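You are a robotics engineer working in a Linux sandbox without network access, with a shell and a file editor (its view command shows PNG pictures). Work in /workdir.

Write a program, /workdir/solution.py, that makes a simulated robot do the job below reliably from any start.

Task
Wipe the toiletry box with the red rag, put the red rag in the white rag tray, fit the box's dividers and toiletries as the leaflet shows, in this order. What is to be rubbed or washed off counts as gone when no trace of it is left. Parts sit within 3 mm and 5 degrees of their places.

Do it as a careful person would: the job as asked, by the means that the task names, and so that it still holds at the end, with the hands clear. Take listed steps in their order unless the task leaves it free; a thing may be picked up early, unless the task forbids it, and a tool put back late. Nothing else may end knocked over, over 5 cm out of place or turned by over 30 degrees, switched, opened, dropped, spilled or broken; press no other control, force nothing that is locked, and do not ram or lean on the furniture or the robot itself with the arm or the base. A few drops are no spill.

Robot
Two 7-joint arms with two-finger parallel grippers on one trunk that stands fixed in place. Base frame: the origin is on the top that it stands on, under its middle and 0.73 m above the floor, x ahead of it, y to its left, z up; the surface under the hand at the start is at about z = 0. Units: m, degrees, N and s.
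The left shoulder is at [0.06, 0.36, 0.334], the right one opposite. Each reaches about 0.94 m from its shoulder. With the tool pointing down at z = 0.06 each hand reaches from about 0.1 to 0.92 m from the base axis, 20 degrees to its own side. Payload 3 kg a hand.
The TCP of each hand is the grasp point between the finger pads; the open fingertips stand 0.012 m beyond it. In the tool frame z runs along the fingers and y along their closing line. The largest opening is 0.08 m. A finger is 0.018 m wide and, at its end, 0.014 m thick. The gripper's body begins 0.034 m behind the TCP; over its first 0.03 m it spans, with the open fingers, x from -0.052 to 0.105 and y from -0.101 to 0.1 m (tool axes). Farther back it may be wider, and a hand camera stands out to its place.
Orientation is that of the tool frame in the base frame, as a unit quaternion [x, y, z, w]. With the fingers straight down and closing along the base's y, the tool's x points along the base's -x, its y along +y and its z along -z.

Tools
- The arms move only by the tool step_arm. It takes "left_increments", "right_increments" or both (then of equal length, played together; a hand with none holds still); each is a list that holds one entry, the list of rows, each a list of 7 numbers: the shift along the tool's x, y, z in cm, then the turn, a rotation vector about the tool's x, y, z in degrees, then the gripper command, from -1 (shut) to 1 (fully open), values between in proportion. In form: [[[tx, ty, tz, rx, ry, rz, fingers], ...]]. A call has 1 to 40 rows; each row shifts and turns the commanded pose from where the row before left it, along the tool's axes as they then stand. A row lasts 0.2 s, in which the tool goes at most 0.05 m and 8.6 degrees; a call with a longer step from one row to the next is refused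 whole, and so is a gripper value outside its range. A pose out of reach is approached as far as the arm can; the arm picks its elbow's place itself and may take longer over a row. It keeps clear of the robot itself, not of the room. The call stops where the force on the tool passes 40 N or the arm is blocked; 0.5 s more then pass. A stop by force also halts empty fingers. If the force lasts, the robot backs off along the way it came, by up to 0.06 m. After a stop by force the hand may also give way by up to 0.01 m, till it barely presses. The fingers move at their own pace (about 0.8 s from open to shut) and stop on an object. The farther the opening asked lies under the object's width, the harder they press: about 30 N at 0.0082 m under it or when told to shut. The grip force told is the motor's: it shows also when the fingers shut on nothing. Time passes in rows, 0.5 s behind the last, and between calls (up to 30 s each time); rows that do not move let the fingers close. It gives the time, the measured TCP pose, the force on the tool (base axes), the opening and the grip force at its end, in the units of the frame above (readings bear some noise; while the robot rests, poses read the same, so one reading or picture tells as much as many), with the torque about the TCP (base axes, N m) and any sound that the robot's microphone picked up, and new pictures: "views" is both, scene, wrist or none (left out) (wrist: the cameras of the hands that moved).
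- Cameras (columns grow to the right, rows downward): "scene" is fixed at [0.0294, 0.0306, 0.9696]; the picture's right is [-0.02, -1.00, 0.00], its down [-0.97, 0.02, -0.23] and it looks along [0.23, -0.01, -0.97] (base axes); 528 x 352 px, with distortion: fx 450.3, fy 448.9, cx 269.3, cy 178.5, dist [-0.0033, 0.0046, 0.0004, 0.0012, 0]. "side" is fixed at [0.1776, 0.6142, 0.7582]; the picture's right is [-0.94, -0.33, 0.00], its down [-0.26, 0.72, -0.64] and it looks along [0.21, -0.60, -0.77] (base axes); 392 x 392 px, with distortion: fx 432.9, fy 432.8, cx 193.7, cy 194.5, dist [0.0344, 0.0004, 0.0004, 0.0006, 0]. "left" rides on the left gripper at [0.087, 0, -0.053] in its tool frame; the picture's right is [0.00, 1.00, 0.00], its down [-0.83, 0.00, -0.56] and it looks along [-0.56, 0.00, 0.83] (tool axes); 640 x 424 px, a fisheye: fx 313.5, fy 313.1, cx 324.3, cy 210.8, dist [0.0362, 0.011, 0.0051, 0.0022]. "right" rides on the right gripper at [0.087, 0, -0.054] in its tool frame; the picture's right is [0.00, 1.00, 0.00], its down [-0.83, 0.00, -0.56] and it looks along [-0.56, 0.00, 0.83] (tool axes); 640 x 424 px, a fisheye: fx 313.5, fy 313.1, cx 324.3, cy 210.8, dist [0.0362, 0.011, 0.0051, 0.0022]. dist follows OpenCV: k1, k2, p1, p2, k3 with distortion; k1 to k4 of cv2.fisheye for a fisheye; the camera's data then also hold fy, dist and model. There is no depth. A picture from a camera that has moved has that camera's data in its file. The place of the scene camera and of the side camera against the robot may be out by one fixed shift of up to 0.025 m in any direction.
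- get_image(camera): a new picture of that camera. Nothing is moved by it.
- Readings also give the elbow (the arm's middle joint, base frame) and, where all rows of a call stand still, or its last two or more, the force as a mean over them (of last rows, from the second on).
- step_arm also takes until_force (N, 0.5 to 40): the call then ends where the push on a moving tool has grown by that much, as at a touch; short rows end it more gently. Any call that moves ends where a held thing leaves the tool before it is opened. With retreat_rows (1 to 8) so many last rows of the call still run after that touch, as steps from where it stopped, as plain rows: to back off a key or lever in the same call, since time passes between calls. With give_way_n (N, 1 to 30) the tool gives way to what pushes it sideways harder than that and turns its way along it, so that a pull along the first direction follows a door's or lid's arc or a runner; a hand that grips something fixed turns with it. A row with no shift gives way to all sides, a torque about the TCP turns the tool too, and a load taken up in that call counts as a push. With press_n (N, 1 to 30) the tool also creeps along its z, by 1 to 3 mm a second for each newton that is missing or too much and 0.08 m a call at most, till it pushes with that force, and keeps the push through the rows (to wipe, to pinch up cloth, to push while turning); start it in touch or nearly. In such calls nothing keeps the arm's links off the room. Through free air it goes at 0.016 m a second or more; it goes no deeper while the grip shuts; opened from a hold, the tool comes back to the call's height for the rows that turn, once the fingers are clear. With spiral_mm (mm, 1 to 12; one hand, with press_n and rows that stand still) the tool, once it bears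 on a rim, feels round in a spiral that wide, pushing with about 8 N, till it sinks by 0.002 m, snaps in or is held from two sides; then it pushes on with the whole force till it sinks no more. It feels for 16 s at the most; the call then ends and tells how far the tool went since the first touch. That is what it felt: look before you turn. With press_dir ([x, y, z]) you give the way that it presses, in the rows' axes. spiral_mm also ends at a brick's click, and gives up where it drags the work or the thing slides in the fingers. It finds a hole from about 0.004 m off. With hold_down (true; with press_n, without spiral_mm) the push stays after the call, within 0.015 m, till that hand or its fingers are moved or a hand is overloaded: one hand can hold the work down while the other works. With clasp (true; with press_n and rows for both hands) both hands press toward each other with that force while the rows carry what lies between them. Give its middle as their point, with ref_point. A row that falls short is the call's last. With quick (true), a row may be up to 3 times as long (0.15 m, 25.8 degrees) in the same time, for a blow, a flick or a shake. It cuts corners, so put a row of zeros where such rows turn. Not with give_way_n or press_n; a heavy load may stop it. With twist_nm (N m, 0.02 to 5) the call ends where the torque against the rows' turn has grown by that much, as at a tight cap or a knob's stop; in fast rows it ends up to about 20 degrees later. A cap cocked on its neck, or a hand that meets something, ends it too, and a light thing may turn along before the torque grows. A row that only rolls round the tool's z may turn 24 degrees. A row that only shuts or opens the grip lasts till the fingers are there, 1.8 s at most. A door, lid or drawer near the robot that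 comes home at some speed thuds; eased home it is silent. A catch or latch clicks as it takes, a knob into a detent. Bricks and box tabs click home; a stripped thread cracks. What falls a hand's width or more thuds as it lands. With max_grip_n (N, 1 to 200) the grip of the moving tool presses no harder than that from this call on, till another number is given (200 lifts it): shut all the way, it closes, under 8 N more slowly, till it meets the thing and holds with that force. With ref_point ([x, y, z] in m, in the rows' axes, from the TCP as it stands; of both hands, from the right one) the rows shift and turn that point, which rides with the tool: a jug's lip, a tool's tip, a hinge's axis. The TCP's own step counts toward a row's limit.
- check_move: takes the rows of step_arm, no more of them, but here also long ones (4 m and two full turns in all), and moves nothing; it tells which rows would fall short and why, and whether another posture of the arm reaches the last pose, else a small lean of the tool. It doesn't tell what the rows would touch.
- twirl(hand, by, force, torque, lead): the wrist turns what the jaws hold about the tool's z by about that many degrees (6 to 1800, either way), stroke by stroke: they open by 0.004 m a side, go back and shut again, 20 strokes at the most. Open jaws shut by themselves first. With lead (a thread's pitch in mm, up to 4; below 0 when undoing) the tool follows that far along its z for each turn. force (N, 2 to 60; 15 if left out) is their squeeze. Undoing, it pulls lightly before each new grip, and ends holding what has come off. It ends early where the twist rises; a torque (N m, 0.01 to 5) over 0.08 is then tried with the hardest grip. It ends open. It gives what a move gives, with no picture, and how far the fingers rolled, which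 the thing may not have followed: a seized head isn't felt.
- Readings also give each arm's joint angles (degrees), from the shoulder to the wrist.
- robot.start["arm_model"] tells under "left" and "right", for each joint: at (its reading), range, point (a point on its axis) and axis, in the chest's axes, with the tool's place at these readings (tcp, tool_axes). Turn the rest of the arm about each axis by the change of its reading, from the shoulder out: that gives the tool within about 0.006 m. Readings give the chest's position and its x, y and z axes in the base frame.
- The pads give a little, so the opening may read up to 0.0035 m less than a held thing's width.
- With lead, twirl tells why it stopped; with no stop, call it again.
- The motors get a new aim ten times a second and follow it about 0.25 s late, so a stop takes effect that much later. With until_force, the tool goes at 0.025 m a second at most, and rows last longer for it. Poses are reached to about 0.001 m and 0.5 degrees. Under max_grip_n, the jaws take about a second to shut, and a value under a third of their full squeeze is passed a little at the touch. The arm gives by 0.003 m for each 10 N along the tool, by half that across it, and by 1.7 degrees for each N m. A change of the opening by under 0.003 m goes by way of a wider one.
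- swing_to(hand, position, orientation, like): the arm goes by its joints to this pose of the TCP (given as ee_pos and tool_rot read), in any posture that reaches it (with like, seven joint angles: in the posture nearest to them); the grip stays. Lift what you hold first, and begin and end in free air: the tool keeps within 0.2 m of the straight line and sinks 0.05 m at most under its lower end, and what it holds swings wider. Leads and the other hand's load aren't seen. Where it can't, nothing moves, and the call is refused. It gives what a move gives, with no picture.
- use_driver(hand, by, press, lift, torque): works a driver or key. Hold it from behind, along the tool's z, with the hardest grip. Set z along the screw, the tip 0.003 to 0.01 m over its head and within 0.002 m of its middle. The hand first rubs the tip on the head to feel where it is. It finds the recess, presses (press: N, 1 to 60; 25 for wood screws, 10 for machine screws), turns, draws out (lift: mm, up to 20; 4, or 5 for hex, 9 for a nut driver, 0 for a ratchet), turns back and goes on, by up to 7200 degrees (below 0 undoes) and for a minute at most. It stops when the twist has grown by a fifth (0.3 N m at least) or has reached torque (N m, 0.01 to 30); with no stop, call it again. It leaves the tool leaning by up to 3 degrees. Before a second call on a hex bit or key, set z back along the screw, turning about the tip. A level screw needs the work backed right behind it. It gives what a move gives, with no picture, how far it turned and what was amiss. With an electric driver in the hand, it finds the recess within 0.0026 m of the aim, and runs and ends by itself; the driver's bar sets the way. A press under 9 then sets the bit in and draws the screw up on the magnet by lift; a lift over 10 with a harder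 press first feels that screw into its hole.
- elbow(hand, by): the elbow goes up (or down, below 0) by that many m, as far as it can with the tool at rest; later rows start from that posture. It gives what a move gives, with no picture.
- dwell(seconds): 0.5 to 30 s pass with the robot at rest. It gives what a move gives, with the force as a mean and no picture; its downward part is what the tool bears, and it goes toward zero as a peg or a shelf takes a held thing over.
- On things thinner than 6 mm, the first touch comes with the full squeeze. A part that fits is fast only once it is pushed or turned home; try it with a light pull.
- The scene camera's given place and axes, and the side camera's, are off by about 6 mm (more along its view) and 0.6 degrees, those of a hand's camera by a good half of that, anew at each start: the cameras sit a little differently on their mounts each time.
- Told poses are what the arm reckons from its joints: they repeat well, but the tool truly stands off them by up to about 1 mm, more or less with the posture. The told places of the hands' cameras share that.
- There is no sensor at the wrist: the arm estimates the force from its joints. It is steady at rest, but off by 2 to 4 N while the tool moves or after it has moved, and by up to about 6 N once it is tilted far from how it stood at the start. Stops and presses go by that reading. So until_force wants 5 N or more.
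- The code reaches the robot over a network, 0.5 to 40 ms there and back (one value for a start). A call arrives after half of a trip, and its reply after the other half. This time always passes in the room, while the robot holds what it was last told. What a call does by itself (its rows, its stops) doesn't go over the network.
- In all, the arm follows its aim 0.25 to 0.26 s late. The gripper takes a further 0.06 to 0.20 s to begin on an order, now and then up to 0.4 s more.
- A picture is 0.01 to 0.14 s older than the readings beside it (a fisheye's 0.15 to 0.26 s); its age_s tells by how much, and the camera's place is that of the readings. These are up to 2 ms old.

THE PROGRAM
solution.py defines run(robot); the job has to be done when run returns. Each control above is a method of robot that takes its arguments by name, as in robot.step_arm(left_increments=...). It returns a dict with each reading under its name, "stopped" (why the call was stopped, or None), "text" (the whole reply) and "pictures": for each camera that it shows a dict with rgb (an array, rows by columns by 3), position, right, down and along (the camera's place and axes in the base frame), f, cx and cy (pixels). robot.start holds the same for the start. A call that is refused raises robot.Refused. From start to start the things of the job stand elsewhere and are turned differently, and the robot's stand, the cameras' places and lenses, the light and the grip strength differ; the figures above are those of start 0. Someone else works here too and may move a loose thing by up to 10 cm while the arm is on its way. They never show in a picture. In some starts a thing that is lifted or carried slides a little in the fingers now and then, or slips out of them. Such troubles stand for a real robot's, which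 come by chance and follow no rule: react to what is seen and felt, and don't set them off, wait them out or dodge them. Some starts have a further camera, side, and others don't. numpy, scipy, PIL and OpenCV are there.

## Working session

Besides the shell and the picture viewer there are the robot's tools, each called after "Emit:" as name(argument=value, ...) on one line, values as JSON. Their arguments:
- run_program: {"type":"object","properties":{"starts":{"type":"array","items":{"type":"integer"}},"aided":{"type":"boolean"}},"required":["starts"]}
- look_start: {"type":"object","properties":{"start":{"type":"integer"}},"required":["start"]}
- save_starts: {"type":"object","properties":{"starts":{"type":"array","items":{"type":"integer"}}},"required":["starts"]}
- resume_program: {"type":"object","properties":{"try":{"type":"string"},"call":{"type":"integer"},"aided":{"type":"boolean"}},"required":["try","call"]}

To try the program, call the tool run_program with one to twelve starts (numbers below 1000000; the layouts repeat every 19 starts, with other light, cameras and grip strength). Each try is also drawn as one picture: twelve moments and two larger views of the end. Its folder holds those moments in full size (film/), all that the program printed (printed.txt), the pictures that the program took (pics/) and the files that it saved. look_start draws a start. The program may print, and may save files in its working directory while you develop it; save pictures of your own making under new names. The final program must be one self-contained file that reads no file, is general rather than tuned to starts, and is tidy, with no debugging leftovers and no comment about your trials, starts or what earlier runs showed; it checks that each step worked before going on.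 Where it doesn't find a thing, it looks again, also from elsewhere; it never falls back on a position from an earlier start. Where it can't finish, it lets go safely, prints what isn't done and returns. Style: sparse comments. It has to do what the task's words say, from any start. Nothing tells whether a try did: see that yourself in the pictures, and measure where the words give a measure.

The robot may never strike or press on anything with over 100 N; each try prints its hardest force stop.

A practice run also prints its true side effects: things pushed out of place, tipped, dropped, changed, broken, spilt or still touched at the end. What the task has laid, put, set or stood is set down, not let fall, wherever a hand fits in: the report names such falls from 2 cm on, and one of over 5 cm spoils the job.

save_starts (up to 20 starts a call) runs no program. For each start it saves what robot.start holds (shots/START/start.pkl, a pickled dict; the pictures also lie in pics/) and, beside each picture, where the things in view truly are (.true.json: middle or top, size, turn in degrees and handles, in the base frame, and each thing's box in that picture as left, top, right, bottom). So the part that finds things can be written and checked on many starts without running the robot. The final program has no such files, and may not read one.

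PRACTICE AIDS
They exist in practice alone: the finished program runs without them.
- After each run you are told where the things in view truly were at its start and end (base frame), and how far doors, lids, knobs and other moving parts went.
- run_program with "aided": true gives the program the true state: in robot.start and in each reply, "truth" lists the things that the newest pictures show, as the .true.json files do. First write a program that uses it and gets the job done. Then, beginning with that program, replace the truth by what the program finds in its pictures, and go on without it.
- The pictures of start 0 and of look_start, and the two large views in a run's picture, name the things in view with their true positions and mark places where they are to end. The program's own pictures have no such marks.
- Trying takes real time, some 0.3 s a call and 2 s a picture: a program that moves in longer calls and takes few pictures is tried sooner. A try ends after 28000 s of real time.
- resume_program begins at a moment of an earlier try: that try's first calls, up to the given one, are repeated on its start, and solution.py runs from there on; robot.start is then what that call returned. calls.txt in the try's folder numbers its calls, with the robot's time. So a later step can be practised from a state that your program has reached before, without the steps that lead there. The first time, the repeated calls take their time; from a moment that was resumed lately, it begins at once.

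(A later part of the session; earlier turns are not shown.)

View /workdir/v/m.png

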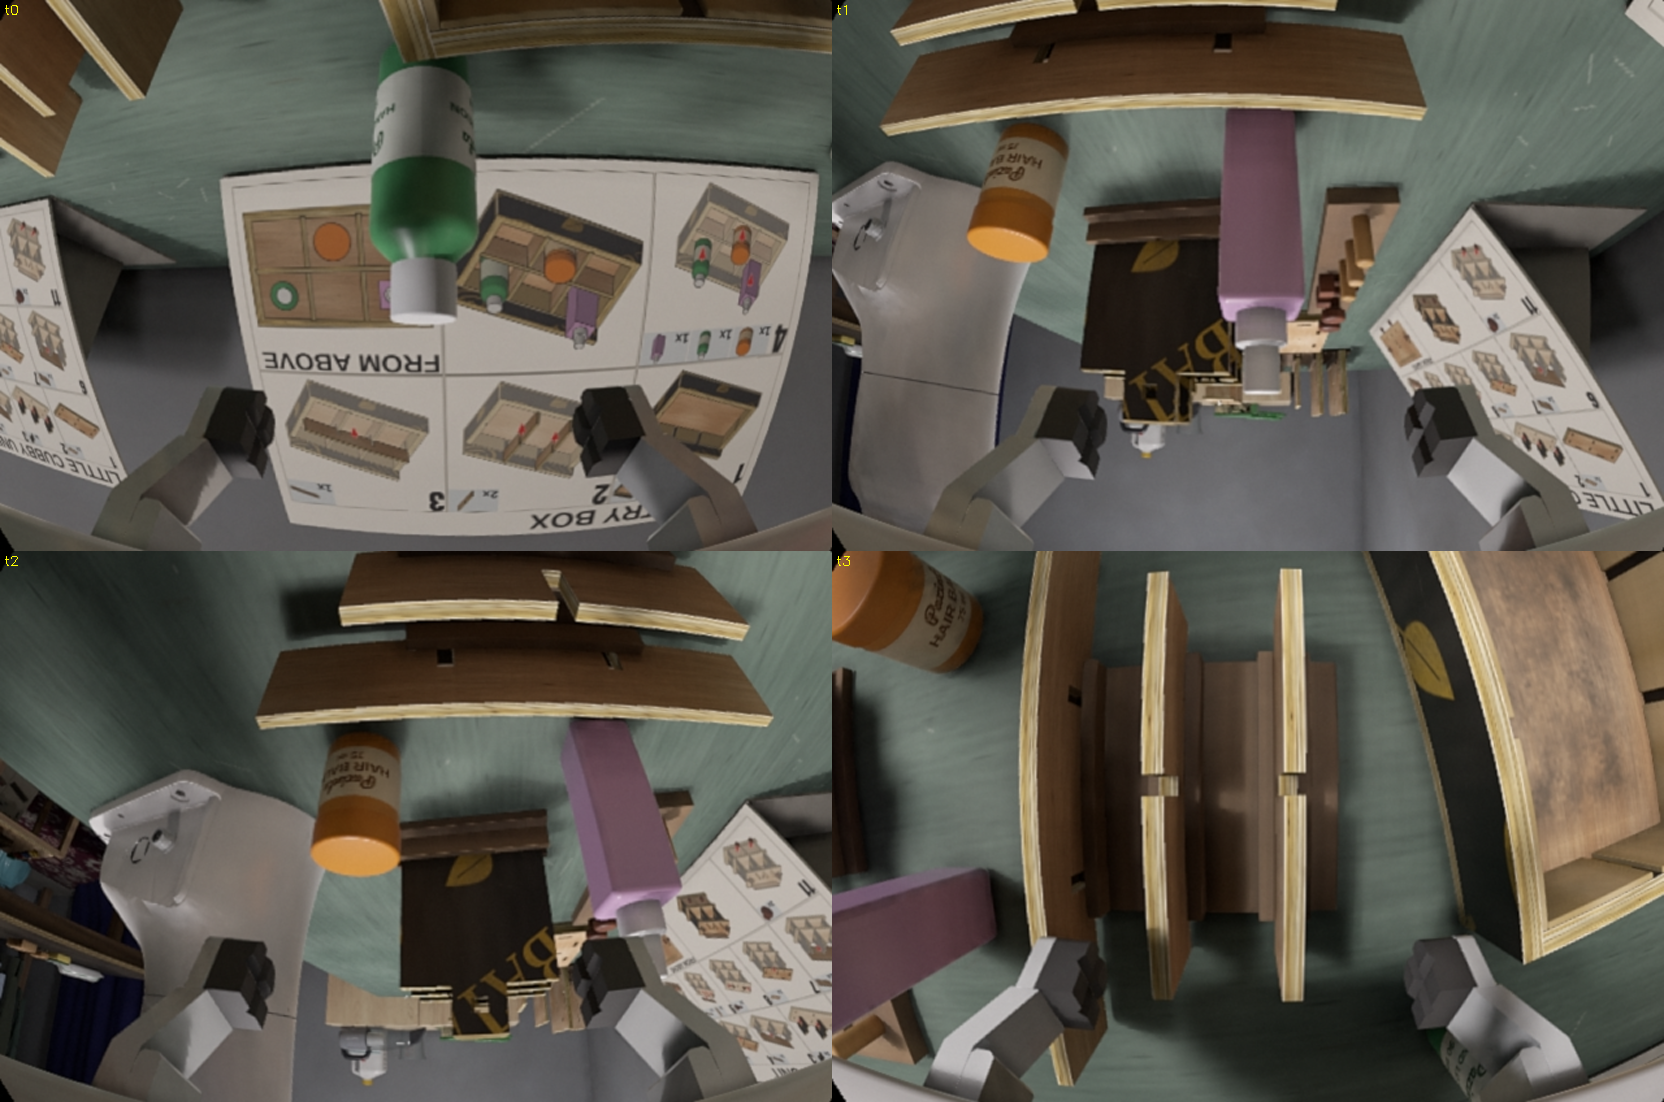

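```bash
cd /workdir && ls && cat explib.py && cat vis0.py vis1.py
```

```text
ex1_body.py
ex2_body.py
ex3_body.py
ex4_body.py
ex5_body.py
ex6_body.py
ex7_body.py
explib.py
fitgeo.py
floor.py
mont.py
pics
runs
shots
solution.py
start0
v
vis0.py
vis1.py
import numpy as np, pickle, cv2
from scipy.spatial.transform import Rotation as Rot
def down(yaw=0, pitch=0, roll=0):
    # yaw 0: camera on the robot's side. pitch>0: camera looks more steeply down
    return Rot.from_euler('z',yaw,degrees=True).as_matrix()@Rot.from_euler('y',pitch,degrees=True).as_matrix()@Rot.from_euler('x',roll,degrees=True).as_matrix()@np.diag([-1.,1,-1])
CAM=np.array([0.087,0,-0.053])
class R:
    def __init__(s,robot):
        s.r=robot; s.last=robot.start; s.g={h:min(1,2*robot.start[h+'_gripper_width']/0.08-1) for h in('left','right')}; s.n=0; s.log=[]
    def pose(s,h):
        return np.array(s.last[h+'_ee_pos']),Rot.from_quat(s.last[h+'_tool_rot']).as_matrix()
    def rows(s,h,way,step=0.04,ang=8,g=None):
        p,Rm=s.pose(h); rows=[]
        g=s.g[h] if g is None else g
        for q,Q in way:
            q=np.array(q,float); rv=Rot.from_matrix(Rm.T@Q).as_rotvec()
            n=int(max(1,np.ceil(np.linalg.norm(q-p)/step),np.ceil(np.degrees(np.linalg.norm(rv))/ang)))
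            d=(q-p)/n; dR=Rot.from_rotvec(rv/n).as_matrix()
            for i in range(n):
                rows.append([*(Rm.T@d*100),*np.degrees(rv/n),g]); Rm=Rm@dR
            p=q
        s.g[h]=g
        return [[float(x) for x in r] for r in rows]
    def go(s,h,p,Q=None,step=0.04,ang=8,g=None,still=0,**kw):
        if Q is None: Q=s.pose(h)[1]
        return s.path(h,[(p,Q)],step,ang,g,still,**kw)
    def path(s,h,way,step=0.04,ang=8,g=None,still=0,**kw):
        rows=s.rows(h,way,step,ang,g); rows+=[[0,0,0,0,0,0,s.g[h]]]*still
        for i in range(0,len(rows),40):
            s.last=s.r.step_arm(**{h+'_increments':[rows[i:i+40]]},**kw)
            if s.last['stopped']: break
        p,Q=way[-1]; a,A=s.pose(h)
        print(h,'t',s.last['clock'],'to',np.round(p,4),'err mm',np.round((a-p)*1000,1),'deg %.2f'%np.degrees(Rot.from_matrix(A.T@Q).magnitude()),'F',s.last[h+'_force'],'w',s.last[h+'_gripper_width'],'J',s.last[h+'_joint angles'],s.last['stopped'] or '')
        return s.last
    def snap(s,cam,name):
        r=s.r.get_image(camera=cam); pic=r['pictures'][cam]
        d=dict(pic=pic,truth=r.get('truth'),read={k:v for k,v in s.last.items() if k not in('pictures','truth')})
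        pickle.dump(d,open(name+'.pkl','wb')); cv2.imwrite(name+'.png',pic['rgb'][:,:,::-1]); return r
    def camto(s,h,c,Q,name=None):
        s.go(h,np.array(c)-Q@CAM,Q,still=2)
        if name: s.snap(h,name)
import numpy as np, cv2, pickle
from scipy.spatial.transform import Rotation as Rot
def project(pic,P):
    R=np.array([pic['right'],pic['down'],pic['along']]); c=(np.asarray(P,float)-pic['position'])@R.T
    k=pic['dist']
    if pic['model']=='fisheye':
        r=np.hypot(c[...,0],c[...,1])+1e-12; t=np.arctan2(r,c[...,2]); t2=t*t
        s=t*(1+t2*(k[0]+t2*(k[1]+t2*(k[2]+t2*k[3]))))/r
        x,y=c[...,0]*s,c[...,1]*s
    else:
        a,b=c[...,0]/c[...,2],c[...,1]/c[...,2]; r2=a*a+b*b; s=1+r2*(k[0]+r2*(k[1]+r2*k[4]))
        x=a*s+2*k[2]*a*b+k[3]*(r2+2*a*a); y=b*s+k[2]*(r2+2*b*b)+2*k[3]*a*b
    return np.stack([pic['f']*x+pic['cx'],pic['fy']*y+pic['cy']],-1)
def plane(pic,o,u,v,W,H,res):
    a,b=np.meshgrid((np.arange(W)-W/2)*res,(np.arange(H)-H/2)*res)
    P=np.array(o)+a[...,None]*np.array(u)+b[...,None]*np.array(v)
    uv=project(pic,P).astype(np.float32)
    return cv2.remap(pic['rgb'][:,:,::-1],uv[...,0],uv[...,1],cv2.INTER_CUBIC)
def load(f): return pickle.load(open(f,'rb'))
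import numpy as np, cv2, pickle
from scipy.spatial.transform import Rotation as Rot
from scipy.optimize import least_squares
from vis0 import load
def rz(a): c,s=np.cos(a),np.sin(a); return np.array([[c,-s,0],[s,c,0],[0,0,1]])
class Shot:
    def __init__(s,pic,hand):
        s.pic=pic; s.hand=hand; s.rgb=pic['rgb']
        s.grey=cv2.GaussianBlur(s.rgb.astype(np.float32)@np.float32([.45,.4,.15]),(0,0),0.6)
        s.p0=np.array(pic['position'],float); s.R0=Rot.from_matrix(np.array([pic['right'],pic['down'],pic['along']]).T).as_matrix()
        s.set(np.zeros(6))
    def set(s,m,d=np.zeros(6)):
        s.p=s.p0+s.R0@m[:3]+d[:3]; s.R=Rot.from_rotvec(d[3:]).as_matrix()@s.R0@Rot.from_rotvec(m[3:]).as_matrix()
    def project(s,P):
        pic=s.pic;k=pic['dist'];c=(P-s.p)@s.R
        r=np.hypot(c[...,0],c[...,1])+1e-12; t=np.arctan2(r,c[...,2]); t2=t*t
        q=t*(1+t2*(k[0]+t2*(k[1]+t2*(k[2]+t2*k[3]))))/r
        return np.stack([pic['f']*c[...,0]*q+pic['cx'],pic['fy']*c[...,1]*q+pic['cy']],-1)
    def plane(s,o,u,v,W,H,res):
        a,b=np.meshgrid((np.arange(W)-W/2)*res,(np.arange(H)-H/2)*res)
        uv=s.project(np.array(o)+a[...,None]*np.array(u)+b[...,None]*np.array(v)).astype(np.float32)
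        return cv2.remap(s.rgb[:,:,::-1],uv[...,0],uv[...,1],cv2.INTER_CUBIC)
G0=dict(L=.115,W=.075,T=.009,Li=.103,Wi=.063,H=.053,HT=.08,F=.008,S=.0345,sw=.0033,bias=0)
def boxmodel(g):
    L,W,T,Li,Wi,H,HT,F,S,sw=[g[k] for k in 'L W T Li Wi H HT F S sw'.split()]
    E=[];X,Y,Z=np.eye(3)
    def e(a,b,br,n,tag,face=None): 
        t=(np.arange(n)+.5)/n
        for u in t: E.append((np.array(a)*(1-u)+np.array(b)*u,np.subtract(b,a)/np.linalg.norm(np.subtract(b,a)),br,tag,np.zeros(3) if face is None else face))
    e([-L,-W,H],[L,-W,H],Y,30,0); e([-L,W,HT],[L,W,HT],-Y,30,1); e([-L,W-T,HT],[L,W-T,HT],Y,30,1)
    xs=[(-Li+.003,-S-sw-.002),(-S+sw+.002,S-sw-.002),(S+sw+.002,Li-.003)]
    for a,b in xs:
        e([a,-Wi,H],[b,-Wi,H],-Y,8,2); e([a,W-T,H],[b,W-T,H],-Y,8,3)
        for s in(-1,1): e([a,s*Wi,F],[b,s*Wi,F],-s*Y,6,4)
    for s in(-1,1):
        e([s*L,-W,H],[s*L,W-T-.003,H],-s*X,20,0); e([s*L,W-T+.002,HT],[s*L,W-.002,HT],-s*X,2,1)
        for t in(-1,1):
            e([s*Li,t*(sw+.002),H],[s*Li,t*(Wi-.003),H],s*X,8,2); e([s*Li,t*(sw+.003),F],[s*Li,t*(Wi-.003),F],-s*X,6,4)
            e([s*Li,t*sw,F+.004],[s*Li,t*sw,H-.003],t*Y,6,5,t*Y)
            for u in(-1,1): e([t*S+u*sw,s*Wi,F+.004],[t*S+u*sw,s*Wi,H-.003],u*X,6,5,u*X)
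    sol=[([-L,-W,0],[L,-Wi,H]),([-L,Wi,0],[L,W,H]),([-L,W-T,0],[L,W,HT]),([-L,-W,0],[-Li,W,H]),([Li,-W,0],[L,W,H])]
    return [np.array(x) for x in zip(*E)]+[np.array(sol)]
def hidden(P,c,sol):
    d=c-P; d=np.where(abs(d)<1e-9,1e-9,d); lo=(sol[None,:,0]+2e-4-P[:,None])/d[:,None]; hi=(sol[None,:,1]-2e-4-P[:,None])/d[:,None]
    a=np.minimum(lo,hi).max(-1); b=np.maximum(lo,hi).min(-1)
    return ((a<b)&(b>0)&(a<1)).any(1)
def measure(sh,P,T,B,rng):
    u=sh.project(P); t=sh.project(P+T*1e-4)-u; t/=np.linalg.norm(t,axis=1)[:,None]; n=t[:,::-1]*[1,-1]
    n*=np.sign(((sh.project(P+B*1e-4)-u)*n).sum(1))[:,None]
    s=np.arange(-rng-1,rng+1.01,.25)
    q=(u[:,None,None]+n[:,None,None]*s[None,:,None,None]+t[:,None,None]*np.array([-1.5,0,1.5])[None,None,:,None]).astype(np.float32)
    pr=cv2.remap(sh.grey,q[...,0].reshape(len(P),-1),q[...,1].reshape(len(P),-1),cv2.INTER_CUBIC).reshape(len(P),-1,3).mean(-1)
    g=pr[:,4:]-pr[:,:-4]; s=s[2:-2]; k=(g*np.exp(-.5*(s/rng)**2))[:,1:-1].argmax(1)+1; i=np.arange(len(P))
    for _ in range(2): k=np.clip(k+(g[i,k+1]>g[i,k])-(g[i,k-1]>g[i,k]).astype(int),1,len(s)-2)
    a,b,c=g[i,k-1],g[i,k],g[i,k+1]; off=s[k]+.25*np.clip(.5*(a-c)/np.minimum(a-2*b+c,-1e-6),-1,1)
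    h,w=sh.grey.shape
    ok=(b>3)&(b>.06*pr[i,k+2])&(abs(off)<rng)&(u[:,0]>8)&(u[:,0]<w-8)&(u[:,1]>5)&(u[:,1]<h-5)
    return u+n*off[:,None],n,ok
```

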